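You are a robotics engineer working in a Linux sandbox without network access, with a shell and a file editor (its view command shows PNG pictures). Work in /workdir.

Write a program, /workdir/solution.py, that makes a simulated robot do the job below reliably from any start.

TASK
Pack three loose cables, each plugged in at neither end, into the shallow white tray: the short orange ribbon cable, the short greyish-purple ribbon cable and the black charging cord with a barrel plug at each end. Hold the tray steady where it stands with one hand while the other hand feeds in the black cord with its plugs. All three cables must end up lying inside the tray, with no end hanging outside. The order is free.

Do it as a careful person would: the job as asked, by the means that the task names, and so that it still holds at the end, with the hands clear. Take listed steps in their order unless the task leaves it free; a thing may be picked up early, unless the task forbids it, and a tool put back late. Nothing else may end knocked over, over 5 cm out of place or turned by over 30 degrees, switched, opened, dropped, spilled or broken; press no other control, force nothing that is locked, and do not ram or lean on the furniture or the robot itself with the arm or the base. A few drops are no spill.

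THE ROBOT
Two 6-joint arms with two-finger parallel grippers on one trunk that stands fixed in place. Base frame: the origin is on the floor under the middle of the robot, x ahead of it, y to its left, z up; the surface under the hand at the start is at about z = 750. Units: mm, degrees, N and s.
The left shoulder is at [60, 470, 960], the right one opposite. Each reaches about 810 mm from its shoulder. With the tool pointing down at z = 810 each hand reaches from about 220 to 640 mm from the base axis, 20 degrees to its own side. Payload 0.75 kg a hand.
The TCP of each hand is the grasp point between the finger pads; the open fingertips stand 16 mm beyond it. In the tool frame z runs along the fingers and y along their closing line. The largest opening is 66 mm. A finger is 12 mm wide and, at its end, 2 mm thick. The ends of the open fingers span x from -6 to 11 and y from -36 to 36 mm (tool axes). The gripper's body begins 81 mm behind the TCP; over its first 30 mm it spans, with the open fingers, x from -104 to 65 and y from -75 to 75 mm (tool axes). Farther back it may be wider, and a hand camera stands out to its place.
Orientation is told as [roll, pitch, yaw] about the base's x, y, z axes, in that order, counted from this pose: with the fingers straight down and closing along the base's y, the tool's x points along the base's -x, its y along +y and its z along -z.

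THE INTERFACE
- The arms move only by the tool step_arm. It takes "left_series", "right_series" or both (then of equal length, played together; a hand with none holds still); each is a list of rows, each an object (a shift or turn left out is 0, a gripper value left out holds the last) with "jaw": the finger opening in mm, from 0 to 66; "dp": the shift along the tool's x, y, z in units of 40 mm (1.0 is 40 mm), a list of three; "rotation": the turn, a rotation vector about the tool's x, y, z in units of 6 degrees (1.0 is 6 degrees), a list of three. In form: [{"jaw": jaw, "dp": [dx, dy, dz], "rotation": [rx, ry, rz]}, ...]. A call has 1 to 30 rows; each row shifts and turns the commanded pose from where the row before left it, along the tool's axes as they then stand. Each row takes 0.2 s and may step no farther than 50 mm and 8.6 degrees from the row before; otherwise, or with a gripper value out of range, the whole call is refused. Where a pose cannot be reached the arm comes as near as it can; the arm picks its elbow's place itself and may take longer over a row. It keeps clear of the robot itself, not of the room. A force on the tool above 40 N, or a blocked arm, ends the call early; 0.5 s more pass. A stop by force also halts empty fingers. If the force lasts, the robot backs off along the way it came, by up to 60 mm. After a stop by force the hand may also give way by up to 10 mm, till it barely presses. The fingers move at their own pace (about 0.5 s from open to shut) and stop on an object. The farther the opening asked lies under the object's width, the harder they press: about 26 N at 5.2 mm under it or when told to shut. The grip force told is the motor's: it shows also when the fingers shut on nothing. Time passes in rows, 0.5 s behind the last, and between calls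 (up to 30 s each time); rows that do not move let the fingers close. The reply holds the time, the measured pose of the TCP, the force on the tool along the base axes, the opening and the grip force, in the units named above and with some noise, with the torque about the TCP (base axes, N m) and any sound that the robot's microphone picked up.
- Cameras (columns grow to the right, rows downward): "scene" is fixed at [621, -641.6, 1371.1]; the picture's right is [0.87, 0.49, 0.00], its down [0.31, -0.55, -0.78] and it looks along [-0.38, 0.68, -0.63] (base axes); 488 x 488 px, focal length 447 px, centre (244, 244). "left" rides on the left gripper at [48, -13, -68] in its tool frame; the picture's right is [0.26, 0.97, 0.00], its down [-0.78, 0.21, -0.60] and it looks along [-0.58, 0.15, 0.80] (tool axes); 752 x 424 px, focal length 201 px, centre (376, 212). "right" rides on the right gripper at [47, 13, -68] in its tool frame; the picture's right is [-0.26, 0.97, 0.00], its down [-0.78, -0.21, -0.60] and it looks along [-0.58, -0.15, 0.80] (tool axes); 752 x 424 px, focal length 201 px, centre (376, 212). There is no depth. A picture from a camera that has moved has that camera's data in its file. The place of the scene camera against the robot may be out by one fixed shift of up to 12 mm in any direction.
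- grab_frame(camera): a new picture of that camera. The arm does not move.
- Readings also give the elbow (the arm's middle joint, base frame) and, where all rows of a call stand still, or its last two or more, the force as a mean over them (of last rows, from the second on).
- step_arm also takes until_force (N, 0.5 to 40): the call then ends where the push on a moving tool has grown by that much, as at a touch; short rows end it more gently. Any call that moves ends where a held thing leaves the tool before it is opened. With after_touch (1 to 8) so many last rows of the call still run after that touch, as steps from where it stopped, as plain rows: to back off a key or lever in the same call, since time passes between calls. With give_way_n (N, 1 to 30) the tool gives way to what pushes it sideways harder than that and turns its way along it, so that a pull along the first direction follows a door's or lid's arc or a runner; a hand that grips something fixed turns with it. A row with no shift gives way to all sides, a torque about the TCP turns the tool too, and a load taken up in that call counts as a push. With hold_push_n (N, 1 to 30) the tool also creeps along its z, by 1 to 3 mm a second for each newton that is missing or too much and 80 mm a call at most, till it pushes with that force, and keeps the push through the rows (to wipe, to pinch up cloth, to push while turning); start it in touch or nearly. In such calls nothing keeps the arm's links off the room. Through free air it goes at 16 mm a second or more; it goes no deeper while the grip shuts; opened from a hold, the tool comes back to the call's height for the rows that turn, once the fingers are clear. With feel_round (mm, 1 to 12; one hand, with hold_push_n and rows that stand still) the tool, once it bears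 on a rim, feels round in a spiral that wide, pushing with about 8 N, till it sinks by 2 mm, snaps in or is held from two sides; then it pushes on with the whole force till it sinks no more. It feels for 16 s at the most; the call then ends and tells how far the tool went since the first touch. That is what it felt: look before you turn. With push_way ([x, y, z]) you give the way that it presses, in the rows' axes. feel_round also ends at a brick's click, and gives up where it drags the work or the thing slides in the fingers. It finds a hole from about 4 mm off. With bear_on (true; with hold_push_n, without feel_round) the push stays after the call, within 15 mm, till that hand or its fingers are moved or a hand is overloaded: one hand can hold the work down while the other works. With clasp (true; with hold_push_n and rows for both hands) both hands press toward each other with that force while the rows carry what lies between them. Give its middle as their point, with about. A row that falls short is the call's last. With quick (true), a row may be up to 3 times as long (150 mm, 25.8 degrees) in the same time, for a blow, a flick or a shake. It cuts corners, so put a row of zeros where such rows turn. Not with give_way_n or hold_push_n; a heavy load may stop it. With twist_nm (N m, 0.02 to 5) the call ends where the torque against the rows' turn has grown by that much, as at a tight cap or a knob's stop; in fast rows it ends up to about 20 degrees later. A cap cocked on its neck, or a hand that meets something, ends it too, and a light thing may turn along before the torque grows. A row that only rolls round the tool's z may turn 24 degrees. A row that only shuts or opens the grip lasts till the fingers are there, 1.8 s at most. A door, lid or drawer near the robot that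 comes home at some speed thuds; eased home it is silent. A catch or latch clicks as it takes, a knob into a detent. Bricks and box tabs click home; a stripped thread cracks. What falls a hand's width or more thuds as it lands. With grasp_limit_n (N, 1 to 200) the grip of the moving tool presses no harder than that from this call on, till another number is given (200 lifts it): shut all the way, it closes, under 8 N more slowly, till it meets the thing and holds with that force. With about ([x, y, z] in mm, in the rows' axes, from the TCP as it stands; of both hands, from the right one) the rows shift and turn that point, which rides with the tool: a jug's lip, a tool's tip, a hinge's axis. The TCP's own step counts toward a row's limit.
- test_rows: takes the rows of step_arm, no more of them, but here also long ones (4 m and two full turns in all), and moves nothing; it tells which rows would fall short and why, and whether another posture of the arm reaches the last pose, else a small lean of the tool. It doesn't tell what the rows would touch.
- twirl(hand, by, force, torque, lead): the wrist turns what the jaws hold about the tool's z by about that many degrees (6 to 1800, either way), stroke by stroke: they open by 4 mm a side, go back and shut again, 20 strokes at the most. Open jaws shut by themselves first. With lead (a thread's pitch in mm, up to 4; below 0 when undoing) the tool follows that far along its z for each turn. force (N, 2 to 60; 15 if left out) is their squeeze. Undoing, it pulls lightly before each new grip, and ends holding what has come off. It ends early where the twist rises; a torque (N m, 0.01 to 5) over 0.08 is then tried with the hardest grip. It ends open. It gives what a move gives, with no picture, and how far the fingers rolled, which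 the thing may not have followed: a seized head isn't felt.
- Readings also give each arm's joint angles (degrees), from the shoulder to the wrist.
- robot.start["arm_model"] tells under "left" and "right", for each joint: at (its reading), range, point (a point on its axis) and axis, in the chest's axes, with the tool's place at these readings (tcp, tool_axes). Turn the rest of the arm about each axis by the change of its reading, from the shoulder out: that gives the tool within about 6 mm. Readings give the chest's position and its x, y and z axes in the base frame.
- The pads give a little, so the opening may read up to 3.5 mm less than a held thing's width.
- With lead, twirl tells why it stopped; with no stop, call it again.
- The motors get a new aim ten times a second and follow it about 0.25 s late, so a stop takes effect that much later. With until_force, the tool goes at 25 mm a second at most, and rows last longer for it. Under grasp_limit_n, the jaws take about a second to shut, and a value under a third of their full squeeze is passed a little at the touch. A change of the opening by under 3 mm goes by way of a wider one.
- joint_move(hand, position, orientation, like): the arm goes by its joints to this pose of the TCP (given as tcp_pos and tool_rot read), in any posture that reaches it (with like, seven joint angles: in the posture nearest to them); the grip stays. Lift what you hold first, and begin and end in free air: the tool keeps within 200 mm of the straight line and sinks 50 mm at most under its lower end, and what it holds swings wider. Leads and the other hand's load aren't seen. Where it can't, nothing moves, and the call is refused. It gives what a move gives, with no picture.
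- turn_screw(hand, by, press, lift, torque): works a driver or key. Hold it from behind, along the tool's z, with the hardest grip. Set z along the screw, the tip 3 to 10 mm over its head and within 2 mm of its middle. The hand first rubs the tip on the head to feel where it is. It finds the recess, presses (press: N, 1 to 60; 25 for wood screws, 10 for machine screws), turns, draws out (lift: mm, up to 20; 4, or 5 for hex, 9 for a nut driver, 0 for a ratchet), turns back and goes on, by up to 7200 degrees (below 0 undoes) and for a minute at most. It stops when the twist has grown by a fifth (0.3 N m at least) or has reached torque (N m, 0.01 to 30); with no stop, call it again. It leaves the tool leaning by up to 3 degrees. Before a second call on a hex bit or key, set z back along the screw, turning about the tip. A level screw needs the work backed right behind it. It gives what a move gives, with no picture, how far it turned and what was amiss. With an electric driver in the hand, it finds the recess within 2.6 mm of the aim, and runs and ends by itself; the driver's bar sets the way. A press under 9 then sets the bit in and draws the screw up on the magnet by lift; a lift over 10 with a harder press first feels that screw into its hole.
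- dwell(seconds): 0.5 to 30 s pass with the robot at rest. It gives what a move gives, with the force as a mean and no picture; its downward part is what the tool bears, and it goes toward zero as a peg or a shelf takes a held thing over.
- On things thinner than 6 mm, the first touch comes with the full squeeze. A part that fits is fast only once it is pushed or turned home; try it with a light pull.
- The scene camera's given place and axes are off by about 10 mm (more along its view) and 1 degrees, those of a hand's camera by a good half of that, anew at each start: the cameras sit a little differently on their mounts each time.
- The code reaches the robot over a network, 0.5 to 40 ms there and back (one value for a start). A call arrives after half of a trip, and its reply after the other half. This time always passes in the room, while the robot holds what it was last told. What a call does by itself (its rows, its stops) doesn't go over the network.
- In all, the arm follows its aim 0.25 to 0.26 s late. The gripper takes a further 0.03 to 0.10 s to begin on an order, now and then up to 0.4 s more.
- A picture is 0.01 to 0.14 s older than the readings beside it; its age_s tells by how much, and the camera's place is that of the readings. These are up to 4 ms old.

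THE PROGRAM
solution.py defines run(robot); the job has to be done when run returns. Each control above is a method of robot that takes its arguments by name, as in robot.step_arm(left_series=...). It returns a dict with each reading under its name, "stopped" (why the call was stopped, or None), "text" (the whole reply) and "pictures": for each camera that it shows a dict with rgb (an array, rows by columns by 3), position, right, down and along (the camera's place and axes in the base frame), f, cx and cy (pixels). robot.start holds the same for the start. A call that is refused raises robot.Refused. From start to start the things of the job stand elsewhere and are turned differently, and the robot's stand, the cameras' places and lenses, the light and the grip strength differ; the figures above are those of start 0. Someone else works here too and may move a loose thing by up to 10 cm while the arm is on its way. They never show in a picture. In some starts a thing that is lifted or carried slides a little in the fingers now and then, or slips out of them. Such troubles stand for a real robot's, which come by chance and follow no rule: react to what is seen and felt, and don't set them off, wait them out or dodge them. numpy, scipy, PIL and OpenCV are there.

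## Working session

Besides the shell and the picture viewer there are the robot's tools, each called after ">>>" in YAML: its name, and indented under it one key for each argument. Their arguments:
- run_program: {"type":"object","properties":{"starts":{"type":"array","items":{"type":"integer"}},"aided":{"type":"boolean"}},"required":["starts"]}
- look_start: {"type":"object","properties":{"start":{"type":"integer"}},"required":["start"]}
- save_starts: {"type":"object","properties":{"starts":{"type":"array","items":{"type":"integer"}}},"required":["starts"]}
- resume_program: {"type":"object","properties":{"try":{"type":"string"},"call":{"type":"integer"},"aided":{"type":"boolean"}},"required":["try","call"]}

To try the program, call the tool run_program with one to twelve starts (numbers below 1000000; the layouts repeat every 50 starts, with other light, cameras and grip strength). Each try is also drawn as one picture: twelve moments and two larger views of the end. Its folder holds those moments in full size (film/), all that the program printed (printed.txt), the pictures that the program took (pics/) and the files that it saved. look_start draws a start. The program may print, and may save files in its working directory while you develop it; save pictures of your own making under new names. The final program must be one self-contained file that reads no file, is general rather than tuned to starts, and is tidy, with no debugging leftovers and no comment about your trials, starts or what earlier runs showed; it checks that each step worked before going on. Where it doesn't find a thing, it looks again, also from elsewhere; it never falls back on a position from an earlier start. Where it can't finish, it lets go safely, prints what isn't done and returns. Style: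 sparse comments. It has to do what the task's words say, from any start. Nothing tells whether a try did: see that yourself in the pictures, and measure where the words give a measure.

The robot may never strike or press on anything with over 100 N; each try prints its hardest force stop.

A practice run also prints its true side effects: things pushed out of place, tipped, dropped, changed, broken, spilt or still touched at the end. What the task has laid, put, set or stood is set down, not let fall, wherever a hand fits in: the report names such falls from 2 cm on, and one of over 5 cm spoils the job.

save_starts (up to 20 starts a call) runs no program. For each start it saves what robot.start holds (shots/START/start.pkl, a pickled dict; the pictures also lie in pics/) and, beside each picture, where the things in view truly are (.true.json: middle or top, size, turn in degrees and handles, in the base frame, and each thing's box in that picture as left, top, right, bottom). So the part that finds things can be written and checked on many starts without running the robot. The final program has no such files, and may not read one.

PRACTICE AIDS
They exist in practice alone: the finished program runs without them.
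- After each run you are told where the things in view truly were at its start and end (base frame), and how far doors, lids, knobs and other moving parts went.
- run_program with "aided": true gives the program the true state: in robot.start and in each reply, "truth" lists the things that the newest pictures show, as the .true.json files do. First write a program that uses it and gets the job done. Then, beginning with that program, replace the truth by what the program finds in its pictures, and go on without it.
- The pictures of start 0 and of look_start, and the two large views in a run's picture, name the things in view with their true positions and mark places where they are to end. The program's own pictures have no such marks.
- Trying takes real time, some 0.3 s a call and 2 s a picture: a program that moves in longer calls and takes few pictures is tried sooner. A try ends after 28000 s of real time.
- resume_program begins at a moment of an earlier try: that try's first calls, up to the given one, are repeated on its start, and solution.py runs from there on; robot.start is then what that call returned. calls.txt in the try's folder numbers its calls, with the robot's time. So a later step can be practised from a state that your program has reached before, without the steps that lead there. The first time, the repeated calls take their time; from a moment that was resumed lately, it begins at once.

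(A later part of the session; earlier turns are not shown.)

```bash
cd /workdir && cat src/40_rig.py src/45_look.py
```

```text
def leaning(lean, yaw):
    """Tool axes for a yaw, with the hand's body leaning toward lean (degrees along x and y)."""
    lean, yaw = np.asarray(lean, float), np.asarray(yaw, float)
    tilt = np.radians(np.stack([-lean[..., 1], lean[..., 0], 0 * lean[..., 0]], -1))
    spin = np.radians(yaw)[..., None] * UP
    return (turn(tilt.reshape(-1, 3)).reshape(tilt.shape + (3,))
            @ turn(spin.reshape(-1, 3)).reshape(spin.shape + (3,)) @ DOWN)


LEANS = np.array([(x, y) for x in range(-49, 50, 7) for y in range(-49, 50, 7) if np.hypot(x, y) < 52], float)


class Rig:
    """Both arms: planning clear postures, moving and looking."""

    def __init__(self, robot):
        self.robot = robot
        self.arms = [Arm(robot.start, hand) for hand in HANDS]
        self.left, self.right = self.arms
        self.random = np.random.default_rng(0)

    def other(self, arm):
        return self.right if arm is self.left else self.left

    def snap(self, arm):
        picture = self.robot.grab_frame(camera=arm.hand)['pictures'][arm.hand]
        return View(picture, arm, self.other(arm))

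    def send(self, rows, **options):
        """Plays rows {arm: [...]} in as few calls as may be."""
        count = max(len(r) for r in rows.values())
        rows = {arm: r + [STILL] * (count - len(r)) for arm, r in rows.items()}
        for i in range(0, count, 30):
            reply = self.robot.step_arm(**{arm.hand + '_series': r[i:i + 30] for arm, r in rows.items()}, **options)
            for arm in self.arms:
                arm.read(reply)
            if reply['stopped']:
                for arm in rows:
                    arm.resync()
                raise Trouble(reply['stopped'])

    def rows_along(self, arm, path, speed):
        """Eased rows through joint postures, leading each joint by its friction."""
        path = np.vstack([arm.aim + arm.offset, path])
        cost = [0.0]
        for a, b in zip(path[:-1], path[1:]):
            poses = [arm.forward(a + t * (b - a))[:2] for t in np.linspace(0, 1, 4)]
            cost.append(1e-6 + sum(max(norm(p - o) / speed, np.degrees(norm(turn_of(O.T @ R))) / min(6.0, speed / 2.5))
                                   for (o, O), (p, R) in zip(poses[:-1], poses[1:])))
        cost = np.cumsum(cost)
        n = int(np.ceil(cost[-1])) + 2
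        weights = np.minimum(np.arange(1, n + 1), np.arange(n, 0, -1)).clip(max=3)
        while cost[-1] * weights.max() / weights.sum() > 1.02:
            n += 1
            weights = np.minimum(np.arange(1, n + 1), np.arange(n, 0, -1)).clip(max=3)
        times = cost[-1] * np.cumsum(weights) / weights.sum()
        rows, arm.run = [], np.zeros(6)
        for q in np.stack([np.interp(times, cost, c) for c in path.T], -1) - arm.offset:
            step = q - arm.aim
            arm.run = np.where(step * arm.run >= 0, arm.run + step, step)
            low, high = arm.lags(q)
            push = np.where(np.abs(arm.run) > 0.01, np.where(step > 0, high, low),
                            np.clip(arm.push + 4 * step, low, high))
            rows += arm.rows_to(q, push)
        return rows

    def play(self, paths, speed=28.0, jaw=None, wait=0, free=True):
        rows = {arm: self.rows_along(arm, path, speed) + [STILL] * wait for arm, path in paths.items()}
        if jaw is not None:
            for r in rows.values():
                r[0]['jaw'] = float(jaw)
        self.send(rows)
        for arm in paths if free else ():
            arm.learn_lag()

    def settle(self, arm, within=2.2):
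        """Nudges the joints that keep the fingertips from where they were sent."""
        for _ in range(3):
            if norm(arm.pose()[0] - arm.goal()[0]) < within:
                break
            error = arm.aim - arm.q
            off = norm(arm.forward(arm.q)[2][:3].T) * np.abs(error) > 1.2
            low, high = arm.lags(arm.aim)
            arm.bias = np.clip(arm.bias + 0.8 * error * off, -0.05, 0.05)
            push = np.where(off, 0.6 * np.where(error > 0, high, low) + 0.4 * arm.push, arm.push)
            self.send({arm: arm.rows_to(arm.aim, push) + [STILL]})
        if norm(arm.pose()[0] - arm.goal()[0]) > 9:
            raise Trouble('the %s hand does not get to its place' % arm.hand)

    def jaws(self, arm, width, wait=2, **options):
        self.send({arm: [{'jaw': float(width)}] + [STILL] * wait}, **options)

    def joints(self, arm, p, R):
        q = arm.solve(p, R)
        q = None if np.isnan(q).any() else arm.inverse(p, R, q)
        if q is None:
            raise Trouble('a pose is out of reach')
        return q

    def line(self, arm, p, R=None):
        """Postures along the straight line from the present aim."""
        p0, R0 = arm.goal()
        spin = np.zeros(3) if R is None else turn_of(R0.T @ R)
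        q, path = arm.aim + arm.offset, []
        for t in np.linspace(0, 1, int(norm(p - p0) / 12) + 2)[1:]:
            q = arm.inverse(p0 + t * (p - p0), R0 @ turn(t * spin), q)
            if q is None:
                raise Trouble('a line leaves the reach')
            path.append(q)
        return path

    def slide(self, arm, p, R=None, speed=12.0, **options):
        self.play({arm: self.line(arm, p, R)}, speed, **options)

    def obstacle(self, arm, q=None):
        """The balls of the other arm."""
        other = self.other(arm)
        q = other.q + other.offset if q is None else q
        hand, forearm = balls_at(*other.forward(q)[:2], other.width), forearm_balls(other, q)
        return np.vstack([hand[0], forearm[0]]), np.r_[hand[1], forearm[1]]

    def awkwardness(self, arm, p, R, jaw, obstacle=None):
        """Cost of poses by joint limits and nearness to the plate, the table and the other arm."""
        q = arm.solve(p, R)
        centres, radii = balls_at(p, R, jaw)
        body = radii > 14
        gap = np.minimum(slab_gap(centres, radii) - 6, (centres[..., body, 2] - radii[body]).min(-1) - TABLE + 6)
        others, sizes = self.obstacle(arm) if obstacle is None else obstacle
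        near = cKDTree(centres.reshape(-1, 3)[::3]).query(others, distance_upper_bound=170)[0] < 170
        if near.any():
            gap = np.minimum(gap, gap_between((centres, radii), (others[near], sizes[near])) - 8)
        return q, arm.strain(q) + np.where(gap < 0, np.inf, 2 * np.maximum(0, 1 - gap / 22) ** 2)

    def plan(self, arm, points, yaws, jaw, tray, ends=(1.0, 0.5)):
        """The easiest postures through fingertip points and yaws, leaning as needed: cost and leans."""
        points, yaws = np.asarray(points, float), np.asarray(yaws, float)
        obstacle = self.obstacle(arm)
        change = norm(LEANS[:, None] - LEANS)
        change = np.where(change < 15, (change / 20) ** 2, np.inf)
        total, back, before = None, [], None
        for i, (p, yaw) in enumerate(zip(points, yaws)):
            R = leaning(LEANS, np.full(len(LEANS), yaw))
            q, cost = self.awkwardness(arm, p, R, jaw, obstacle)
            gap = tray.finger_gap(p, R, jaw if i in (0, len(points) - 1) else 5)
            cost = cost + np.where(gap < 0.5, np.inf, 2 * np.maximum(0, 1 - gap / 6) ** 2)
            weight = ends[0] if i == 0 else ends[1] if i == len(points) - 1 else 0.15
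            across = np.abs(LEANS @ way(yaw + 90)[:2])
            cost = cost + weight * ((norm(LEANS) / 35) ** 2 + (across / 18) ** 2)
            if i == 0:
                total = cost
            else:
                jump = np.nan_to_num(np.abs(q[:, None] - before).max(-1), nan=9.0) > 1.2
                steps = total[None] + np.where(jump, np.inf, change)
                back.append(steps.argmin(1))
                total = steps.min(1) + cost
            before = q
            if np.isinf(total.min()):
                return np.inf, None
        picks = [total.argmin()]
        for b in back[::-1]:
            picks.append(b[picks[-1]])
        return total.min(), LEANS[picks[::-1]]

    def is_clear(self, arm, path, floor):
        obstacle, start = self.obstacle(arm), arm.aim + arm.offset
        for a, b in zip([start] + path[:-1], path):
            for t in np.linspace(0, 1, int(np.abs(b - a).max() / 0.06) + 2)[1:]:
                q = a + t * (b - a)
                p, R = arm.forward(q)[:2]
                hand = balls_at(p, R, arm.width)
                if (p[2] < floor or slab_gap(*hand) < 3 or gap_between(hand, obstacle) < 4
                        or gap_between(forearm_balls(arm, q), obstacle) < 4):
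                    return False
        return True

    def way_to(self, arm, q):
        """Postures through free air to q, by a detour if the direct way isn't clear; None if there is none."""
        start = arm.aim + arm.offset
        (p0, R0), (p1, R1) = arm.goal(), arm.forward(q)[:2]
        floor = min(p0[2], p1[2], TABLE + 60) - 4
        aside = np.array([0, arm.side, 0])
        middle = np.array([330, 0, 0])
        for shift in (None, 50 * UP, 40 * UP + 70 * aside, 90 * UP + 140 * aside, 130 * UP + 220 * aside):
            path = [q]
            if shift is not None:
                vias = [arm.inverse(p + shift + (middle - p) * [norm(shift) / 400, 0, 0], R, s)
                        for p, R, s in ((p0, R0, start), (p1, R1, q))]
                path = [v for v in vias if v is not None and np.isfinite(arm.strain(v))] + path
            if self.is_clear(arm, path, floor):
                return path
        return None

    def travel(self, arm, q, jaw=None, speed=32.0, wait=0):
        path = self.way_to(arm, q)
        if path is None:
            raise Trouble('no clear way for the %s hand' % arm.hand)
        arm.bias = np.zeros(6)
        self.play({arm: path}, speed, jaw, wait)

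    def park(self, arm):
        q = self.joints(arm, np.array([340, arm.side * 330 + 50, 930.0]), rpy(0, 0, -arm.side * 20))
        if np.abs(q - arm.aim - arm.offset).max() > 0.02:
            self.travel(arm, q)

    def descend(self, arm, z, push):
        """Lowers the fingertips to z, or till they stall with about this force beyond the friction; tells which."""
        for _ in range(16):
            before = arm.pose()[0][2]
            if before < z + 0.9:
                break
            self.slide(arm, arm.goal()[0] - UP * min(before - z + 0.7, 2.5), speed=4, free=False)
            now = arm.pose()[0][2]
            if arm.force[2] > (5.5 if before - now < 0.5 else 10) + push or arm.goal()[0][2] < now - 9 - push:
                return True
        return False

    def sink(self, arm, z):
        """Lowers the fingertips to z or to a touch, where the push is taken off so that they can open and shut."""
        if self.descend(arm, z, 1):
            self.send({arm: arm.rows_to(arm.q, 0.8 * arm.push)})

    def let_go(self, arm, opening=JAW):
        """Opens the hand and draws it up clear."""
        for attempt in range(3):
            try:
                if arm.width < opening - 2:
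                    self.jaws(arm, opening, wait=1)
                p, R = arm.goal()
                back = unit(UP - R[:, 2])
                self.slide(arm, p + 16 * unit(back + UP), speed=7)
                self.slide(arm, p + back * max(24, (TABLE + 68 - p[2]) / back[2]), speed=16)
                return
            except Trouble:
                if attempt == 2:
                    raise


SURVEY = np.array([(380, 330, 960, 0, 0, 0), (330, 290, 835, 12, -12, -25), (300, 320, 950, 0, 0, -125),
                   (430, 250, 900, -15, 0, 20), (420, 110, 970, -18, 12, 55), (300, 110, 830, 0, 0, 30),
                   (290, 80, 930, 0, 10, -95), (400, 140, 845, 0, 0, -55)], float)


def survey(rig):
    """Looks at the table from many postures with both hands and calibrates the arms on it."""
    views = []
    for attempt in range(3):
        for i in range(len(SURVEY)):
            goals = {}
            for arm, pose in zip(rig.arms, (SURVEY[i], SURVEY[i - 4])):
                x, y, z, lean_x, lean_y, yaw = pose + attempt * np.array([-12, 10, 12, 0, 0, 12])
                s = arm.side
                goals[arm] = rig.joints(arm, np.array([x, s * y + 30, z]), leaning((lean_x, s * lean_y), s * yaw))
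            if not views:
                for arm, q in goals.items():
                    rig.travel(arm, q, jaw=0)
            else:
                rig.play({arm: [q] for arm, q in goals.items()}, 36.0, wait=1)
            views += [rig.snap(arm) for arm in rig.arms]
        if calibrate(views[-24:], rig.arms) < 1.3:
            for view in views:
                view.place(view.arm.offset, view.arm.mount)
            return views
    raise Trouble('the hand cameras could not be calibrated')


def in_sight(eyes, points, centres, radii):
    """Whether the lines from eyes to points pass all balls."""
    rays = points - eyes[:, None]
    to = np.broadcast_to(centres - eyes[:, None], (len(eyes),) + centres.shape[-2:])
    along = np.clip(unit(rays) @ np.swapaxes(to, 1, 2), 0, norm(rays)[..., None])
    return ((to ** 2).sum(-1)[:, None] - along ** 2 > radii ** 2).all(-1)


def outlooks(rig, arm, target, points, distances):
    """Postures that aim the camera at the target: joints, cost, eyes and which points each one sees."""
    place, axes = arm.camera
    ray = unit(axes @ [0, -0.6, 1])
    level = Rotation.align_vectors([-UP], [ray])[0].as_matrix()
    slopes = [(0, 0)] + [t * way(a + t)[:2] for t, n in ((13, 6), (25, 12), (37, 12)) for a in np.arange(n) * 360 / n]
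    rolls = np.arange(0, 360, 20) + rig.random.uniform(0, 20)
    R = (leaning(np.repeat(slopes, len(rolls), 0), np.tile(rolls, len(slopes))) @ DOWN) @ level
    eyes = np.vstack([target - d * R @ ray for d in distances])
    R = np.vstack([R] * len(distances))
    p = eyes - R @ place
    obstacle = rig.obstacle(arm)
    q, cost = rig.awkwardness(arm, p, R, 0, (obstacle[0], obstacle[1] + 6))
    good = np.isfinite(cost) & (p[:, 2] > TABLE + 55)
    q, cost, eyes, p, R = q[good], cost[good], eyes[good], p[good], R[good]
    c = (points - eyes[:, None]) @ (R @ axes)
    seen = (np.abs(c[..., 0]) < 1.5 * c[..., 2]) & (np.abs(c[..., 1]) < 1.02 * c[..., 2])
    fingers, radii = balls_at(p, R, 0)
    seen &= in_sight(eyes, points, fingers[:, -10:], 0.85 * radii[-10:]) & in_sight(eyes, points, *obstacle)
    return q, cost, eyes, seen


def ring(centre, radius):
    spokes = np.vstack([way(np.arange(0, 360, 30)), 0.5 * way(np.arange(0, 360, 60))])
    return at_height(centre, TABLE + 8) + radius * spokes


def watch(rig, arm, points):
    """Pictures of these points from eyes that are spread so as to tell heights."""
    middle = at_height((points.min(0) + points.max(0)) / 2, TABLE + 10)
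    farthest = at_height(points[norm(points - middle).argmax()], TABLE + 10) - middle
    count = int(np.clip(norm(farthest) / 75 + 2.9, 3, 6))
    targets = [middle] if count < 5 else [middle, middle + 0.55 * farthest, middle - 0.55 * farthest]
    q, cost, eyes, seen = map(np.concatenate, zip(*[outlooks(rig, arm, t, points, (195, 250)) for t in targets]))
    rays = eyes[:, None] - points
    slope = (rays[..., :2] / rays[..., 2:]) @ way(np.arange(0, 180, 45))[:, :2].T
    weight = (seen * (235 * rays[..., 2] / norm(rays) ** 2).clip(max=1) ** 3)[..., None]
    terms = np.stack([weight + 0 * slope, weight * slope, weight * slope ** 2])
    known = np.zeros_like(terms[:, 0]) + np.array([0.1, 0, 0.01])[:, None, None]
    views = []
    for _ in range(count + 8):
        if len(views) == count or not np.isfinite(cost).any():
            break
        a, b, c = known[:, None] + terms
        worth = np.log(a * (a * c - b * b)).mean((1, 2))
        i = np.argmax(worth - 0.3 * cost - 0.12 * np.abs(q - arm.aim).max(1))
        cost[i] = np.inf
        if rig.way_to(arm, q[i]) is not None:
            rig.travel(arm, q[i], jaw=0, speed=36.0, wait=1)
            views.append(rig.snap(arm))
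            known += terms[:, i]
    if not views:
        raise Trouble('the %s hand finds no place to look from' % arm.hand)
    return views
```

```bash
cd /workdir && cat src/50_find.py src/55_trace.py src/58_scene.py
```

```text
class Tray:
    HALF = np.array([75.0, 55.0])
    WALL = 2.5
    ROUND = 8.0
    RIM = TABLE + 20

    def __init__(self, x, y, yaw):
        self.centre, self.yaw = np.array([x, y, TABLE]), yaw
        self.axes = way(yaw + np.array([0, 90]))

    def local(self, points):
        return (np.asarray(points)[..., :2] - self.centre[:2]) @ self.axes[:, :2].T

    def world(self, local, z=TABLE):
        return self.centre + np.asarray(local) @ self.axes + (z - TABLE) * UP

    def outside(self, points):
        """Signed distance from the outer outline."""
        d = np.abs(self.local(points)) - (self.HALF - self.ROUND)
        return norm(np.maximum(d, 0)) + np.minimum(d.max(-1), 0) - self.ROUND

    def finger_gap(self, p, R, jaw):
        """How far fingers at these poses keep from the walls, all inside or all outside."""
        points = p + finger_edges(jaw) @ np.swapaxes(R, -1, -2)
        depth, above = self.outside(points), points[..., 2] - self.RIM
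        return np.maximum(np.maximum(depth, above).min(-1), np.maximum(-depth - self.WALL, above).min(-1))

    def sides(self, grow, z):
        """Points along the four straight sides, moved out by grow."""
        t = np.linspace(-0.85, 0.85, 24)[:, None]
        return np.vstack([self.world(s * (self.HALF + grow) * n + t * self.HALF * n[::-1], z)
                          for n in np.eye(2) for s in (-1, 1)])


def sharpness(view, points):
    """How well a view resolves the table at these points."""
    rays = view.eye - points
    return np.minimum(1.0, (280 * rays[..., 2] / (rays ** 2).sum(-1)).clip(0) ** 3)


def fuse(views, images, grid, z, tray=None):
    """Weighted sum of the views' images on a level, the sum of the weights and that of their squares."""
    points = grid.points(z)
    coarse = cv2.resize(points, None, fx=0.2, fy=0.2, interpolation=cv2.INTER_AREA)
    walls = tray is not None and z < Tray.RIM
    depth = tray.outside(points) if walls else None
    total, weight, squares = np.zeros((3,) + points.shape[:2], np.float32)
    for view, image in zip(views, images):
        flat = view.flatten(image, grid, z)
        seen = np.isfinite(flat)
        if walls:
            at_rim = tray.outside(points + (view.eye - points) * (Tray.RIM - z) / (view.eye[2] - z))
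            seen &= np.where(depth < -1, at_rim < -Tray.WALL - 0.5, at_rim > 0.5)
        w = cv2.resize(sharpness(view, coarse).astype(np.float32), grid.size) * seen
        total += w * np.nan_to_num(flat)
        weight += w
        squares += w * w
    return total, weight, squares


def greyness(view):
    top = view.rgb.max(2)
    colour = (top - view.rgb.min(2)) / (top + 1)
    return np.clip((0.33 - colour) / 0.14, 0, 1) * np.clip((top - 35) / 30, 0, 1)


def find_tray(views, low=(170, -350), high=(640, 520)):
    """A grey rectangle of the tray's size amid colour, then its rim's exact place."""
    grid = Grid(low, high, 3.0)
    total, weight, _ = fuse(views, [v.masked(greyness(v)) for v in views], grid, TABLE + 10)
    grey = (total - 0.5 * weight) / (weight + 0.03)
    patch = Grid((-120, -120), (123, 123), 3.0).points(0)
    best = (0.6, None)
    for yaw in range(0, 180, 4):
        depth = Tray(0, 0, yaw).outside(patch)
        edge, ring = (depth < -3) & (depth > -30), (depth > 5) & (depth < 22)
        kernel = (0.7 * edge / edge.sum() + 0.3 * (depth < 0) / (depth < 0).sum() - ring / ring.sum())
        fit = cv2.filter2D(grey, -1, kernel.astype(np.float32), borderType=cv2.BORDER_CONSTANT)
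        _, top, _, cell = cv2.minMaxLoc(fit)
        if top > best[0]:
            best = (top, Tray(*grid.world(cell), yaw))
    return None if best[1] is None else fit_rim(views, best[1])


def fit_rim(views, tray):
    """Moves the tray's outline onto the bright line of its rim; None if that doesn't show."""
    views = sorted(views, key=lambda v: -sharpness(v, tray.centre))[:8]
    images = [v.masked(cv2.GaussianBlur(np.log(v.rgb.min(2) + 12), (0, 0), 0.6)) for v in views]
    for reach in (7, 4, 3):
        shifts = np.arange(-reach - 3, reach + 3.01, 0.25)
        points = np.array([tray.sides(s - Tray.WALL / 2, Tray.RIM) for s in shifts])
        weights = np.array([sharpness(v, points[0]) for v in views])[:, None]
        profiles = np.array([v.sample(image, points) for v, image in zip(views, images)])
        ridge = 2 * profiles[:, 12:-12] - profiles[:, :-24] - profiles[:, 24:]
        weights = weights * np.isfinite(ridge).all(1, keepdims=True)
        ridge = (np.nan_to_num(ridge).clip(-1, 1) * weights).sum(0) / (weights.sum(0) + 0.1)
        ridge = ridge.reshape(len(ridge), 16, 6).mean(2)
        moves, strength = shifts[12:-12][ridge.argmax(0)], ridge.max(0).clip(0, 0.4)
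        middles = [tray.sides(g - Tray.WALL / 2, Tray.RIM).reshape(16, 6, 3).mean(1) for g in (0, 1)]
        rim = middles[0] + moves[:, None] * (middles[1] - middles[0])
        start = np.r_[tray.centre[:2], tray.yaw]
        fit = least_squares(lambda x: np.r_[(Tray(*x).outside(rim) + Tray.WALL / 2) * strength / 0.4,
                                            0.02 * (x - start)], start, loss='cauchy', f_scale=0.7)
        tray = Tray(*fit.x)
    on_rim = (np.abs(tray.outside(rim) + Tray.WALL / 2) < 1.5) & (strength > 0.12)
    return tray if on_rim.sum() >= 8 and on_rim.reshape(2, 8).sum(1).min() >= 2 else None


def usual(image, where, otherwise):
    return np.median(image[where]) if where.any() else otherwise


def darkness(view):
    """Black lines, allowing for how they fade with distance, and black plugs; the tray's shadow is brown."""
    top = cv2.GaussianBlur(view.rgb.max(2), (0, 0), 0.6)
    close, wide = (cv2.morphologyEx(top, cv2.MORPH_CLOSE, disc(r)) for r in (4, 8))
    around = np.minimum(close, cv2.medianBlur(top.astype(np.uint8), 13) + 4.0)
    line = (around - top) / np.maximum(around - 22, 45) / np.clip(165 * view.nearness(), 0.45, 0.78)
    dark = np.maximum((line - 0.35) / 0.55, (0.42 - (top + 4) / (wide + 4)) / 0.18).clip(0, 1)
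    r, _, b = np.moveaxis(cv2.GaussianBlur(np.log(view.rgb + 4), (0, 0), 0.6), -1, 0)
    brown = (r - b) / usual(r - b, (r - b > 0.35) & view.free, 0.7)
    by_tray = cv2.dilate(view.on_tray.astype(np.uint8), disc(7)) > 0
    return dark * np.where(by_tray, np.clip((0.8 - brown) / 0.25, 0, 1), 1)


def orangeness(view):
    """Thin things that are redder than the wood or the tray."""
    r, g, b = np.moveaxis(cv2.GaussianBlur(np.log(view.rgb + 12), (0, 0), 1.0), -1, 0)
    red = r - g
    least = np.where(view.on_tray, usual(red, view.on_tray, 0) + 0.08, usual(red, (r - b > 0.4) & view.free, 0.3) - 0.03)
    ground = np.maximum(cv2.morphologyEx(red, cv2.MORPH_OPEN, disc(9)), least)
    return np.clip((red - ground - 0.05) / 0.2, 0, 1) * np.clip((r - np.log(55)) / 0.4, 0, 1)


def purpleness(view):
    """Thin bluish-grey things, darker than their ground but not black; they stand out less on grey than on wood."""
    r, g, b = np.moveaxis(cv2.GaussianBlur(np.log(view.rgb + 12), (0, 0), 1.0), -1, 0)
    ground = cv2.morphologyEx(b - r, cv2.MORPH_OPEN, disc(7))
    ground = np.where(view.on_tray, np.maximum(ground, usual(b - r, view.on_tray, 0) - 0.02), ground)
    warmth = (-ground).clip(0, 0.8)
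    blue = (b - r - ground) / (0.11 + 0.55 * warmth)
    dim_red, dim_blue = (cv2.morphologyEx(c, cv2.MORPH_CLOSE, disc(7)) - c for c in (r, b))
    return (np.clip((blue - 0.2) / 0.8, 0, 1) * np.clip((0.35 - (g - r)) / 0.15, 0, 1)
            * np.clip(dim_red / 0.25, 0, 1) * np.clip((0.8 - 0.7 * warmth - dim_blue) / 0.15, 0, 1))


def woodiness(view):
    r, g, b = np.moveaxis(view.rgb, -1, 0)
    return ((r > g) & (r > 1.12 * b) & (r > 40)).astype(np.float32)


def matness(view):
    r, g, b = np.moveaxis(view.rgb, -1, 0)
    return ((g > 1.5 * r) & (g > 50)).astype(np.float32)


def grounds(views, grid, tray):
    """Where the table shows wood, with the tray on it, and where it shows a mat."""
    masks = []
    for kind in (woodiness, matness):
        total, weight = fuse(views, [v.masked(kind(v)) for v in views], grid, TABLE, tray)[:2]
        masks.append(total > 0.6 * weight + 1e-6)
    return masks[0] | (tray.outside(grid.points(0)) < 5), masks[1]


def plain(mask, grid):
    """A ground without its edges, the thin things on it filled in."""
    return cv2.erode(cv2.dilate(mask.astype(np.uint8), disc(int(15 / grid.step))), disc(int(21 / grid.step))) > 0


class Field:
    """How well all views agree on a kind of thing, at each place above plain ground."""
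    UNSEEN = 0.15

    def __init__(self, views, kind, low, high, tray, step=1.5, top=54.0):
        self.views, self.grid, self.rise = views, Grid(low, high, step), 2 * step
        for view in views:
            view.outline(tray)
        images = [v.masked(np.sqrt(kind(v))) for v in views]
        self.levels = np.arange(TABLE + 1.5, TABLE + top, self.rise)
        total, self.weight, squares = np.moveaxis([fuse(views, images, self.grid, z, tray) for z in self.levels], 1, 0)
        value = ((total + 0.05 * self.UNSEEN ** 0.5) / (self.weight + 0.05)) ** 2
        witnesses = self.weight ** 2 / (squares + 1e-9)
        value = np.minimum(value, 0.32 + 1.5 * (witnesses - 1).clip(0))
        wood, mat = grounds(views, self.grid, tray)
        heights = self.levels[:, None, None]
        over_plain = np.where(heights < TABLE + 7, plain(wood, self.grid) | plain(mat, self.grid),
                              plain(wood | mat, self.grid))
        self.depth = tray.outside(self.grid.points(0))
        wall = (np.abs(self.depth + Tray.WALL / 2) < 2.5) & (heights < Tray.RIM)
        afloat = heights - TABLE - 10 - 26 * np.clip(1.2 - self.depth / 75, 0, 1)
        value = value * np.clip(1 - afloat / 25, 0, 1)
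        self.value = np.where(over_plain & ~wall, value, np.minimum(value, self.UNSEEN))

    def at(self, points, volume=None):
        cells = self.grid.cells(points)
        levels = (points[..., 2] - self.levels[0]) / self.rise
        return ndimage.map_coordinates(self.value if volume is None else volume,
                                       [levels, cells[..., 1], cells[..., 0]], order=1)


STRIDE = 4.0


def extend(field, path, longest, bend, level):
    """The best smooth continuation of a path along the field's ridge, by beam search."""
    swerves = np.array([(a, b) for a in np.linspace(-bend, bend, 7) for b in (-bend / 2, 0, bend / 2)])
    prices = 0.25 * ((swerves / bend) ** 2).sum(1)
    paths, scores = path[None], np.zeros(1)
    best = (0.0, path)
    while paths.shape[1] * STRIDE < longest and scores[0] > best[0] - 2.5:
        last = unit(paths[:, -1] - paths[:, -2])
        pitch = np.radians(np.clip(0.9 * np.degrees(np.arcsin(last[:, 2:])) + swerves[:, 1], -65, 65))[..., None]
        steps = way(heading(last)[:, None] + swerves[:, 0]) * np.cos(pitch) + UP * np.sin(pitch)
        ends = paths[:, -1:] + STRIDE * steps
        ends[..., 2] = ends[..., 2].clip(TABLE + 2, field.levels[-1])
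        found = field.at(ends) - level - 0.0015 * (ends[..., 2] - TABLE)
        totals = scores[:, None] + found - prices - 0.4 * steps[..., 2] ** 2
        rows, columns = np.unravel_index(np.argsort(-totals, None)[:700], totals.shape)
        ends, totals, found = ends[rows, columns], totals[rows, columns], found[rows, columns]
        if paths.shape[1] > 4:
            apart = paths[rows, :-3] - ends[:, None]
            sight = unit(sum(sharpness(v, ends[0]) * unit(v.eye - ends[0]) for v in field.views))
            nearest = norm(apart - 0.93 * (apart @ sight)[..., None] * sight).min(1)
            totals = totals - (np.maximum(found, 0) + 0.1) * np.clip((5.0 - nearest) / 1.5, 0, 1)
        order = np.argsort(-totals)
        keys = np.c_[np.round(ends / [1.5, 1.5, 2.5]), np.round(heading(ends - paths[rows, -1]) / 20)][order]
        keep = order[np.sort(np.unique(keys, axis=0, return_index=True)[1])][:120]
        paths, scores = np.concatenate([paths[rows[keep]], ends[keep, None]], 1), totals[keep]
        if scores[0] > best[0]:
            best = (scores[0], paths[0])
    return best


def traces(field, longest, bend, level=0.25, count=4, where=True):
    """Cables in the field as (score, points), the best first."""
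    flat, levels = (field.value * where).max(0), (field.value * where).argmax(0)
    seeds = cv2.GaussianBlur(flat * field.weight.min(0).clip(0, 1), (0, 0), 1.0) * (flat > level + 0.1)
    places = field.grid.points(0)
    found = []
    for _ in range(count):
        row, column = np.unravel_index(seeds.argmax(), seeds.shape)
        if seeds[row, column] <= 0:
            break
        seed = at_height(places[row, column], field.levels[levels[row, column]])
        rays = way(np.arange(0, 180, 10))
        along = rays[field.at(seed + np.arange(-10, 11, 2)[:, None, None] * rays).sum(0).argmax()]
        path = extend(field, np.array([seed - STRIDE * along, seed]), longest, bend, level)[1]
        path = extend(field, path[::-1], longest, bend, level)[1]
        found.append(((field.at(path) - level).sum(), path))
        near = cKDTree(path[:, :2]).query(places[..., :2], distance_upper_bound=12)[0]
        seeds = seeds * np.isinf(near)
    return sorted(found, key=lambda f: -f[0])


def bridged(field, pieces, longest, level):
    """The first piece, joined to another across a gap where something covers the cable, if that makes sense."""
    first = pieces[0]
    best = ((field.at(first) - level).sum() + 3, first)
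    apart = [p for p in pieces[1:] if len(p) > 8 and np.median(cKDTree(first).query(p)[0]) > 10]
    for a, b in ((first[::s], p[::t]) for p in apart for s in (1, -1) for t in (1, -1)):
        before, after = np.cumsum(field.at(a) - level), np.cumsum(field.at(b[::-1]) - level)[::-1]
        for i, j in product(range(max(3, len(a) - 18), len(a)), range(min(18, len(b) - 3))):
            gap = b[j] - a[i]
            bends = wrap(heading(np.array([a[i] - a[i - 3], b[j + 3] - b[j]])) - heading(gap))
            score = before[i] + after[j] - 0.05 * norm(gap) - ((bends / 35) ** 2).sum()
            if score > best[0] and norm(gap) < 55 and (i + len(b) - j) * STRIDE + norm(gap) < longest:
                best = (score, resample(np.vstack([a[:i + 1], b[j:]]), STRIDE))
    return best[1]


class Cable:
    def __init__(self, name, kind, length, bend, least):
        self.name, self.kind, self.length, self.bend, self.least = name, kind, length, bend, least
        self.points, self.sure = None, None


def with_ends(points, reach):
    """The points, carried on straight and level beyond both ends."""
    t = np.arange(STRIDE, reach + 1, STRIDE)[:, None]
    k = min(3, len(points) - 1)
    first, last = (p[0] + t * way(heading(p[0] - p[k])) for p in (points, points[::-1]))
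    return np.vstack([first[::-1], points, last])


def about(points, margin):
    """A few points that cover these and a margin round them."""
    picks = points[np.linspace(0, len(points) - 1, 7).astype(int)]
    return np.vstack([at_height(p, TABLE + 8) + margin * way(np.arange(4) * 90.0 + 25 * i)
                      for i, p in enumerate(picks)])


def unsure_ends(points, views, region):
    """The places just beyond a trace's ends that lie off the region or don't show well in two views."""
    ends = with_ends(points, 20)[[0, -1]]
    shares = np.array([np.nan_to_num(v.sample(v.free.astype(np.float32), ends + 5 * UP)) * sharpness(v, ends)
                       for v in views] + [(0, 0)])
    off = ((ends < region.min(0) - 55) | (ends > region.max(0) + 55))[:, :2].any(1)
    return ends[off | (np.sort(shares, 0)[-2] < 0.07)]


def is_at_fingertips(cable, views):
    counts = []
    for view in views:
        column, row = view.project(view.tool[0]).astype(int)
        counts.append((view.masked(cable.kind(view))[row - 45:row + 25, column - 50:column + 50] > 0.5).sum())
    return np.median(counts) > 120


class Scene:
    """What is known of the tray and the cables, and the looking that renews it."""

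    def __init__(self, rig):
        self.rig = rig
        self.cord = Cable('the black cord', darkness, 430, 32, 390)
        self.orange = Cable('the orange ribbon', orangeness, 140, 40, 90)
        self.purple = Cable('the purple ribbon', purpleness, 140, 40, 70)
        self.cables = [self.cord, self.orange, self.purple]
        self.ground = Grid((120, -700), (680, 900), 4.0)
        self.tray, self.wood = None, None
        self.holding = False

    def take_stock(self, views):
        self.tray = find_tray(views)
        for y in (150, 350, -100):
            self.tray = self.tray or find_tray(self.look(ring((350, y), 150)))
        if self.tray is None:
            raise Trouble('the tray is not in sight')
        wood = plain(grounds(views, self.ground, self.tray)[0], self.ground)
        self.wood = self.ground.step * (ndimage.distance_transform_edt(wood) - ndimage.distance_transform_edt(~wood)) + 6
        rough = [self.trace(cable, views, np.array([(230, -480, 0), (580, 520, 0)]), 2.0) for cable in self.cables]
        for cable, (points, whole) in zip(self.cables, rough):
            if not whole:
                self.find(cable, points)

    def room_at(self, points):
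        """How far points lie within the bare part of the table."""
        cells = self.ground.cells(points)
        return ndimage.map_coordinates(self.wood, [cells[..., 1], cells[..., 0]], order=1, cval=-99)

    def look(self, points):
        rig = self.rig
        arm = rig.left if self.holding or points[:, 1].mean() > -10 else rig.right
        if not self.holding:
            rig.park(rig.other(arm))
        return watch(rig, arm, points)

    def see_tray(self, also=np.zeros((0, 3))):
        views = []
        for radius in (90, 200, 260):
            views += self.look(np.vstack([ring(self.tray.centre, radius), also]))
            tray = fit_rim(views, self.tray) or find_tray(views)
            if tray:
                self.tray = tray
                return views
        raise Trouble('the tray is not in sight')

    def field(self, cable, views, region, step=1.5):
        return Field(views, cable.kind, region.min(0) - 60, region.max(0) + 60, self.tray, step, 81 / step)

    def trace(self, cable, views, region, step=1.5, share=1.0, level=0.25):
        """The likeliest piece of a cable, and whether it was noted: as lying in the tray, or as seen from end to end.

        On the bare table, a share of its least length will do.
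        """
        field = self.field(cable, views, region, step)
        found = [p for score, p in traces(field, 1.1 * cable.length, cable.bend, level)
                 if score > 12 * level and self.room_at(p).max() > -70]
        if not found:
            return None, False
        points = bridged(field, found, 1.1 * cable.length, level)
        length, least = len(points) * STRIDE, cable.least * (share if np.median(self.room_at(points)) > 0 else 1)
        whole = length >= least and (share < 0.6 or not len(unsure_ends(points, views, region)))
        if whole or (self.tray.outside(points).max() < -2 and length > 0.35 * cable.least):
            cable.points, cable.sure, whole = points, field.at(points), True
        return points, whole

    def find(self, cable, *guesses):
        """Looks for a cable near each of these sets of points, then farther off, then all over the table."""
        places = [about(near, margin) for margin in (25, 120) for near in guesses if near is not None]
        places += [ring((340, y), 150) for y in (150, -130, 430, -400, 680)]
        for region in places:
            views = self.see_tray() if self.tray.outside(region).max() < 25 else self.look(region)
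            for share in (1.0, 0.8, 0.55):
                points, whole = self.trace(cable, views, region, share=share)
                if whole:
                    return
                if cable is not self.cord and is_at_fingertips(cable, views):
                    raise Stuck('%s hangs on the fingers' % cable.name)
                if points is None or len(points) * STRIDE < 0.3 * cable.least or share < 0.6:
                    break
                radius = np.clip(0.5 * (cable.length - len(points) * STRIDE), 55, 130)
                ends = unsure_ends(points, views, region)
                rings = [ring(end, radius) for end in (ends if len(ends) else points[[0, -1]])]
                for place in rings if np.ptp(rings, axis=0).max() > 130 else [np.vstack(rings)]:
                    views += self.look(place)
                region = np.vstack([region] + rings)
        raise Trouble('%s is not in sight' % cable.name)

    def is_in(self, cable):
        return self.tray.outside(cable.points).max() < -2

    def others(self, cable):
        return np.vstack([with_ends(c.points, 8 if c is self.cord else 20) for c in self.cables if c is not cable])

    def is_unchanged(self, view, cable=None, points=None):
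        """Whether one picture agrees with where the tray, and these points of a cable, were last seen."""
        top = view.rgb.max(2)
        coloured = view.masked((top - view.rgb.min(2) > 0.36 * top) & (top > 55))
        for side in self.tray.sides(-9, Tray.RIM).reshape(4, -1, 3):
            found = view.sample(coloured, side)
            found = found[np.isfinite(found) & (sharpness(view, side) > 0.02)]
            if len(found) > 12 and found.mean() > 0.7:
                return False
        if cable is None:
            return True
        view.outline(self.tray)
        found = view.sample(view.masked(cv2.dilate(cable.kind(view), disc(7))), points)
        found = found[np.isfinite(found)]
        return len(found) < 4 or found.mean() > 0.3

    def stray(self, cable, views, region, ceiling):
        """The longest run of a cable that is outside the tray, on its rim or above the ceiling."""
        field, tray = self.field(cable, views, region), self.tray
        best = (0.9, None)
        where = (field.depth > -3) | (field.levels > ceiling)[:, None, None]
        for _, points in traces(field, 1.1 * cable.length, cable.bend, count=5, where=where):
            depth, sure = tray.outside(points), field.at(points)
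            loose = len(points) * STRIDE > 0.3 * cable.length and np.median(self.room_at(points)) > 5
            if depth.min() > 2 and not loose:
                continue
            excess = np.maximum(depth + 3, points[:, 2] - ceiling)
            runs, count = ndimage.label(ndimage.binary_closing(np.pad(excess > 0, 2), [1, 1, 1])[2:-2])
            for run in (np.flatnonzero(runs == k + 1) for k in range(count)):
                score = ((sure[run] - 0.33).clip(0) * np.where(depth[run] > -3, 1, 0.35)).sum()
                if score > best[0]:
                    best = (score, Stray(cable, points, sure, excess, run[0], run[-1]))
        return best[1]


Stray = namedtuple('Stray', 'cable points sure excess first last')
```

```bash
cd /workdir && cat src/60_carry.py src/65_hold.py src/90_run.py && sed -n 1,230p src/70_job.py
```

```text
def glide(marks):
    """Points and headings in small steps through marks of (point, heading)."""
    marks = np.array([np.r_[p, h] for p, h in marks])
    steps = [marks[:1]]
    for a, b in zip(marks[:-1], marks[1:]):
        n = int(max(norm(b[:3] - a[:3]) / 22, abs(b[3] - a[3]) / 18)) + 1
        steps.append(a + np.linspace(0, 1, n + 1)[1:, None] * (b - a))
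    steps = np.vstack(steps)
    return steps[:, :3], steps[:, 3]


class Carry:
    """A way to pinch a cable at the first mark and take it along the others."""

    def __init__(self, rig, arm, tray, marks):
        self.rig, self.arm = rig, arm
        self.points, headings = glide(marks)
        plans = [rig.plan(arm, self.points, headings + flip, JAW, tray) + (headings + flip,) for flip in (0, 180)]
        self.cost, self.leans, self.yaws = min(plans, key=lambda plan: plan[0])

    def pose(self, i):
        """The fingertips' pose, raised by as much as a leaning finger's corner dips."""
        R = leaning(self.leans[i], self.yaws[i])
        return self.points[i] + UP * max(3 * R[2, 0], -8 * R[2, 0]), R

    def hover(self, jaw):
        p, R = self.pose(0)
        over = p - R[:, 2] * max(35, (Tray.RIM + 35 - p[2]) / -R[2, 2])
        self.rig.travel(self.arm, self.rig.joints(self.arm, over, R), jaw=jaw, wait=1)

    def approach(self):
        rig, arm = self.rig, self.arm
        p, R = self.pose(0)
        rig.slide(arm, p - 14 * R[:, 2])
        rig.settle(arm)
        rig.slide(arm, p - 2.5 * R[:, 2], speed=5, free=False)
        rig.sink(arm, p[2])

    def pinch(self, least):
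        self.rig.jaws(self.arm, 0, wait=1, grasp_limit_n=15)
        if not least <= self.arm.width < 12:
            raise Trouble('the fingers have missed their grip')

    def take(self, steps):
        self.arm.bias = np.zeros(6)
        path = [self.rig.joints(self.arm, *self.pose(i)) for i in steps]
        self.rig.play({self.arm: path}, 14.0, free=False)


def easiest(options, make, tries=10, enough=4.0):
    """The best carry among options of (cost, ...), trying the cheapest first."""
    best, total = None, np.inf
    options = sorted(options, key=lambda option: option[0])
    for i, option in enumerate(options[:6 * tries]):
        if option[0] >= total or (best is not None and (i >= tries or best.cost < enough)):
            break
        carry = make(*option[1:])
        if option[0] + carry.cost < total:
            best, total = carry, option[0] + carry.cost
    return best


def hold_poses(tray):
    """Poses that hold the rim, as (cost, point, axes, pinches): a pinch along a wall, or fingers laid across it."""
    poses = []
    for normal in np.vstack([np.eye(2), -np.eye(2)]):
        along = np.array([-normal[1], normal[0]])
        half, out = abs(along @ tray.HALF), tray.yaw + heading(normal)
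        for t in np.linspace(-half + 28, half - 28, int(half / 14)):
            place = tray.world(normal * (tray.HALF - tray.WALL / 2) + t * along, tray.RIM)
            for tilt in range(-55, 56, 5):
                for yaw in (out + 90, out - 90):
                    R = leaning(tilt * way(out + 90)[:2], yaw)
                    poses.append((0.0, place - UP * (9 - max(3 * R[2, 0], -8 * R[2, 0])), R, True))
        for t in (-half + 14, -half + 30, 0, half - 30, half - 14):
            place = tray.world(normal * tray.HALF + t * along, tray.RIM)
            for swing in range(-45, 46, 15):
                for tilt in (42, 48, 54):
                    R = leaning(tilt * way(out + swing)[:2], out + swing + 180)
                    R = R if R[2, 0] < 0 else R * [-1, -1, 1]
                    if t * swing >= 0:
                        poses.append((2.0 + (swing / 60) ** 2, place - R @ [11.5, 0, -12], R, False))
        corner = tray.world((normal + along) * (tray.HALF - 0.3 * tray.ROUND), tray.RIM)
        for swing in range(-15, 106, 15):
            for tilt in (48, 54, 58):
                R = leaning(tilt * way(out + swing)[:2], out + swing + 180)
                R = R if R[2, 0] < 0 else R * [-1, -1, 1]
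                poses.append((2.5 + ((swing - 45) / 60) ** 2, corner - R @ [10, 0, -7], R, False))
    return poses


def best_holds(rig, tray, cable, doubt):
    """Hold poses for the right hand, in the order of the room that they leave the left hand and a loose cable."""
    poses = hold_poses(tray)
    base, p, R, pinches = map(np.array, zip(*poses))
    q, cost = rig.awkwardness(rig.right, p, R, 10, (np.full((1, 3), 9e3), np.zeros(1)))
    wrists = p[:, None] - R[:, None, :, 2] * np.array([0, 50, 100])[:, None]
    near = cKDTree(cable[:, :2]).query(wrists[..., :2])[0].min(1)
    cost = base + 0.7 * cost + 6 * np.maximum(0, 1 - near / 80) + [doubt(point) for point in p]
    ring = tray.world([(0, 0), (0, 0), (35, 18), (35, -18), (-35, 18), (-35, -18)], TABLE + 8)
    leans, yaws = LEANS[::5], np.arange(0, 360, 60)
    turns = leaning(np.tile(leans, (len(yaws), 1)), np.repeat(yaws, len(leans)))
    points, turns = np.repeat(ring, len(turns), 0), np.tile(turns, (len(ring), 1, 1))
    holds = []
    for i in np.argsort(cost):
        if np.isinf(cost[i]) or (holds and cost[i] > min(h[0] for h in holds)):
            break
        room = rig.awkwardness(rig.left, points, turns, 12, rig.obstacle(rig.left, q[i]))[1]
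        room = (room.reshape(-1, len(leans)) + (norm(leans) / 35) ** 2).min(1).clip(max=6).mean()
        holds.append((cost[i] + room, p[i], R[i], pinches[i]))
    return [h[1:] for h in sorted(holds, key=lambda h: h[0])]


def run(robot):
    job = Job(robot)
    try:
        undone = job.work()
        print('Not wholly in the tray: ' + ', '.join(undone) if undone else 'All three cables lie in the tray.')
    except (Trouble, robot.Refused) as trouble:
        print('The cables are not all packed:', trouble)
    finally:
        for step in (job.free_hands, job.unhold, lambda: job.rig.park(job.right), lambda: job.rig.park(job.left)):
            with suppress(Trouble, robot.Refused):
                step()


FLOOR = TABLE + 2
RELEASE = FLOOR + 12
CARRY = TABLE + 44


def pinch_spots(points, sure, others):
    """Each point's heading, and the cost of doubt and of other strands that the fingers would meet there."""
    n = np.arange(len(points))
    headings = heading(points[np.minimum(n + 2, n[-1])] - points[np.maximum(n - 2, 0)])
    costs = 8 * (0.55 - ndimage.minimum_filter1d(sure, 3)).clip(0)
    for strands, price in ((points, 0.7), (others, 2.5)):
        d = strands - points[:, None]
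        along, across = (np.abs((d * way(headings + a)[:, None]).sum(-1)) for a in (0, 90))
        met = np.clip((13 - along) / 4, 0, 1) * np.clip((JAW / 2 + 9 - across) / 4, 0, 1) * (d[..., 2] > -16)
        if strands is points:
            met = met * (np.abs(n[:, None] - n) > 4)
        costs += price * met.max(1, initial=0)
    return headings, costs


def plug_of(points):
    """Where to pinch the plug at the first point, and its heading."""
    k = min(5, len(points) - 1)
    return (points[k // 2] + points[(k + 1) // 2]) / 2, heading(points[0] - points[k])


def dragged(points, path):
    """Where a limp cord lies after its nearer end has been led along a path."""
    chain = resample(min(points, points[::-1], key=lambda p: norm(p[0] - path[0])), 12)
    for head in resample(path, 12):
        chain[0] = head
        for a, b in zip(chain[:-1], chain[1:]):
            b += unit(a - b) * max(0, norm(a - b) - 12)
    return chain


class Job:
    def __init__(self, robot):
        self.rig = Rig(robot)
        self.scene = Scene(self.rig)
        self.left, self.right = self.rig.arms
        self.misses, self.last_hand, self.flattened, self.views = [], None, 0, []

    def level_under(self, point):
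        """How deep the fingertips go to pinch a cable at this point."""
        depth = self.scene.tray.outside(point)
        return at_height(point, max(FLOOR if depth < 0 else TABLE, point[2] - 8))

    def doubt(self, point):
        """Keeps the fingers from trying again where they have failed."""
        return 3.0 * sum(norm((point - miss)[:2]) < 9 for miss in self.misses)

    def carry(self, arm, marks):
        return Carry(self.rig, arm, self.scene.tray, marks)

    def lift(self, arm, point, h, place, spin, height):
        """A carry that lifts a point of a cable with heading h to this height, turns it and lowers it to a place."""
        p = self.level_under(point)
        return self.carry(arm, [(p, h), (at_height(p, height), h), (at_height(place, height), h + spin),
                                (place, h + spin)])

    def grasp(self, carry, cable, points):
        if carry is None:
            raise Trouble('there is no way to take hold of %s' % cable.name)
        carry.hover(JAW)
        near = points[norm((points - carry.points[0])[:, :2]) < 22]
        if not self.scene.is_unchanged(self.rig.snap(carry.arm), cable, near):
            raise Trouble('something has been moved')
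        self.misses.append(carry.points[0])
        carry.approach()
        carry.pinch(0.8 if cable is self.scene.cord else -1)
        self.last_hand = carry.arm

    def move(self, carry, cable, points):
        """Takes a cable along a carry and sets it down; the hand ends open and clear."""
        self.grasp(carry, cable, points)
        carry.take(range(1, len(carry.points)))
        self.rig.let_go(carry.arm)
        self.misses.pop()

    def attempt(self, step, *arguments):
        """Runs a step; where it goes wrong, sets down what is held and frees the hands."""
        try:
            return step(*arguments)
        except Trouble as trouble:
            print('Setback:', trouble)
            self.free_hands()

    def shift(self, step, cable, *arguments):
        """Attempts a step that moves a cable, then looks where that has got to."""
        self.last_hand = None
        expected = self.attempt(step, *arguments)
        if expected is None:
            self.unhold()
            if self.last_hand is not None:
                expected = np.vstack([cable.points, self.last_hand.pose()[0]])
            self.scene.see_tray()
        self.locate(cable, expected, cable.points)

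    def locate(self, cable, *guesses):
        for _ in range(3):
            try:
                return self.scene.find(cable, *guesses)
            except Stuck as stuck:
                print('Setback:', stuck)
                self.attempt(self.wipe_off)
                guesses = [ring(self.scene.tray.centre, 40)]
        raise Trouble('%s does not come off the fingers' % cable.name)

    def wipe_off(self):
        """Leaves in the tray what hangs on the left hand's fingers."""
        tray = self.scene.tray
        carry = self.carry(self.left, [(tray.world((x, 0), FLOOR + 3), tray.yaw + 90) for x in (0, 25, -25, 0)])
        carry.hover(None)
        carry.approach()
        self.rig.jaws(self.left, 30)
        carry.take(range(1, len(carry.points)))
        self.rig.let_go(self.left)

    def free_hands(self):
        for arm in self.rig.arms:
            if arm.pose()[0][2] < TABLE + 50 and not (arm is self.right and self.scene.holding):
                if 0.4 < arm.width < 11:
                    with suppress(Trouble):
                        self.rig.sink(arm, RELEASE)
                self.rig.let_go(arm)

    def hazard(self, line):
        """The cost of leading the fingers along a line near or beyond the edge of the bare table."""
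        return 5 * (max(0, 1 - self.scene.room_at(line).min(initial=99) / 30)) ** 2

    def lanes(self):
        """Ways on bare table past the tray to its left, as (cost, corners)."""
        tray = self.scene.tray
        outline = tray.sides(2, TABLE)
        (near, right, _), (far, left, _) = outline.min(0), outline.max(0)
        lanes = []
        for gap in (20, 28, 36, 46):
            for x in (near - gap, far + gap):
                for end in (240, 270, 300, 330, 360):
                    corners = np.array([(x, right - 30, 0), (x, left + 20, 0), (end, left + 170, 0),
                                        (end, tray.centre[1] + 505, 0)]) + (TABLE + 12) * UP
                    cost = (self.hazard(resample(corners, 10)) + (46 - gap) / 15 + abs(end - x) / 150
                            + abs(end - 310) / 100 + max(0, 215 - x) / 10)
                    lanes.append((cost, corners))
        return sorted(lanes, key=lambda lane: lane[0])

    def drag(self, points, corners):
        """The cost and the marks of leading the plug at the first point through corners."""
        p, h = plug_of(points)
        p = self.level_under(p)
        marks = [(p, h), (at_height(p, max(p[2], corners[0][2])), h)]
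        for a, b in zip([marks[-1][0]] + list(corners[:-1]), corners):
            h += wrap(heading(b - a) - h)
            marks += [(a + (b - a) * min(0.9, 45 / norm(b - a)), h), (b, h)]
        line = resample(np.array([p for p, _ in marks[1:]]), 10)
        if self.scene.tray.outside(line[3:]).min(initial=99) < 14:
            return np.inf, marks
        return len(line) / 15 + self.hazard(line[6:]) + np.ptp([h for _, h in marks]) / 200 + self.doubt(p), marks

    def is_tangled(self, ribbon):
        if self.scene.is_in(ribbon):
            return False
        return cKDTree(self.scene.cord.points[:, :2]).query(with_ends(ribbon.points, 20)[:, :2])[0].min() < 8

    def untangle(self, ribbon):
        """The left hand pins the ribbon while the right one draws the cord clear of it."""
        scene, cord = self.scene, self.scene.cord.points
        headings, costs = pinch_spots(ribbon.points, ribbon.sure, scene.others(ribbon))
        room = cKDTree(cord[:, :2]).query(ribbon.points[:, :2])[0].clip(max=30)
        options = [(costs[i] + self.doubt(p) + (30 - room[i]) / 20, [(self.level_under(p), headings[i])] * 2)
                   for i, p in list(enumerate(ribbon.points))[2:-2]]
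        self.rig.park(self.right)
        self.grasp(easiest(options, lambda marks: self.carry(self.left, marks)), ribbon, ribbon.points)
        self.misses.pop()
        self.rig.jaws(self.left, 0, wait=0, grasp_limit_n=200)
        middle = ribbon.points.mean(0)
        options = [self.drag(points, [np.array([x, middle[1] - 530, TABLE + 10])])
                   for points in (cord, cord[::-1]) for x in (270, 320, 370)]
        carry = easiest(options, lambda marks: self.carry(self.right, marks))
        self.move(carry, scene.cord, cord)
        self.rig.let_go(self.left)
        return dragged(cord, carry.points)

    def stow(self, ribbon):
        """Lays a ribbon in the tray in the shape that it has."""
        tray, points = self.scene.tray, ribbon.points
        shape, others = with_ends(points, 22), self.scene.others(ribbon)
        headings, costs = pinch_spots(points, ribbon.sure, others)
        places = tray.world([(x, y) for x in range(-48, 49, 8) for y in range(-24, 25, 8)])
        taken = cKDTree(others[:, :2])
        options = []
        for i in range(2, len(points) - 2, 2):
            hang = (norm(shape - points[i]).max() / 60) ** 2 + ((i - len(points) / 2) * STRIDE / 50) ** 2
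            for spin in range(-150, 181, 30):
                laid = (shape - points[i]) @ turn(np.radians(spin) * UP).T + places[:, None]
                margin = -tray.outside(laid).max(1)
                crowd = np.maximum(0, 1 - taken.query(laid[..., :2])[0] / 20).mean(1)
                fit = np.maximum(0, (20 - margin) / 9) ** 2 + 4 * crowd - np.abs(tray.local(laid.mean(1))[:, 0]) / 50
                options.append((costs[i] + self.doubt(points[i]) + hang + fit.min() + abs(spin) / 300,
                                i, spin, places[fit.argmin()]))

        def make(i, spin, place):
            return self.lift(self.left, points[i], headings[i], at_height(place, RELEASE), spin, CARRY + 28)
        self.rig.park(self.right)
        self.move(easiest(options, make), ribbon, points)
        return ring(tray.centre, 40)

    def is_far(self, point):
        return norm((point - self.left.shoulder)[:2]) > 650

    def hand_over(self, ribbon):
        """The right hand lays a ribbon within the left hand's reach."""
        points, others = ribbon.points, self.scene.others(ribbon)
        headings, costs = pinch_spots(points, ribbon.sure, others)
        options = []
        for spot in (np.array([x, y, RELEASE]) for x in (260, 300, 340, 380) for y in (-70, -30, 10)):
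            room = min(self.scene.tray.outside(spot), norm((others - spot)[:, :2]).min())
            price = max(0, 80 - room) / 12 + abs(spot[0] - 330) / 80 + abs(spot[1]) / 80
            options += [(price + costs[i] + self.doubt(points[i]) + abs(i - len(points) / 2) / 8, i, spot)
                        for i in range(2, len(points) - 2, 2)]
        self.rig.park(self.left)
        carry = easiest(options, lambda i, spot: self.lift(self.right, points[i], headings[i], spot, 0, CARRY))
        self.move(carry, ribbon, points)
        return ring(carry.points[-1], 40)

    def fetch(self):
        """Drags the cord round the tray to the left hand's side; the right hand brings it within reach first.
```

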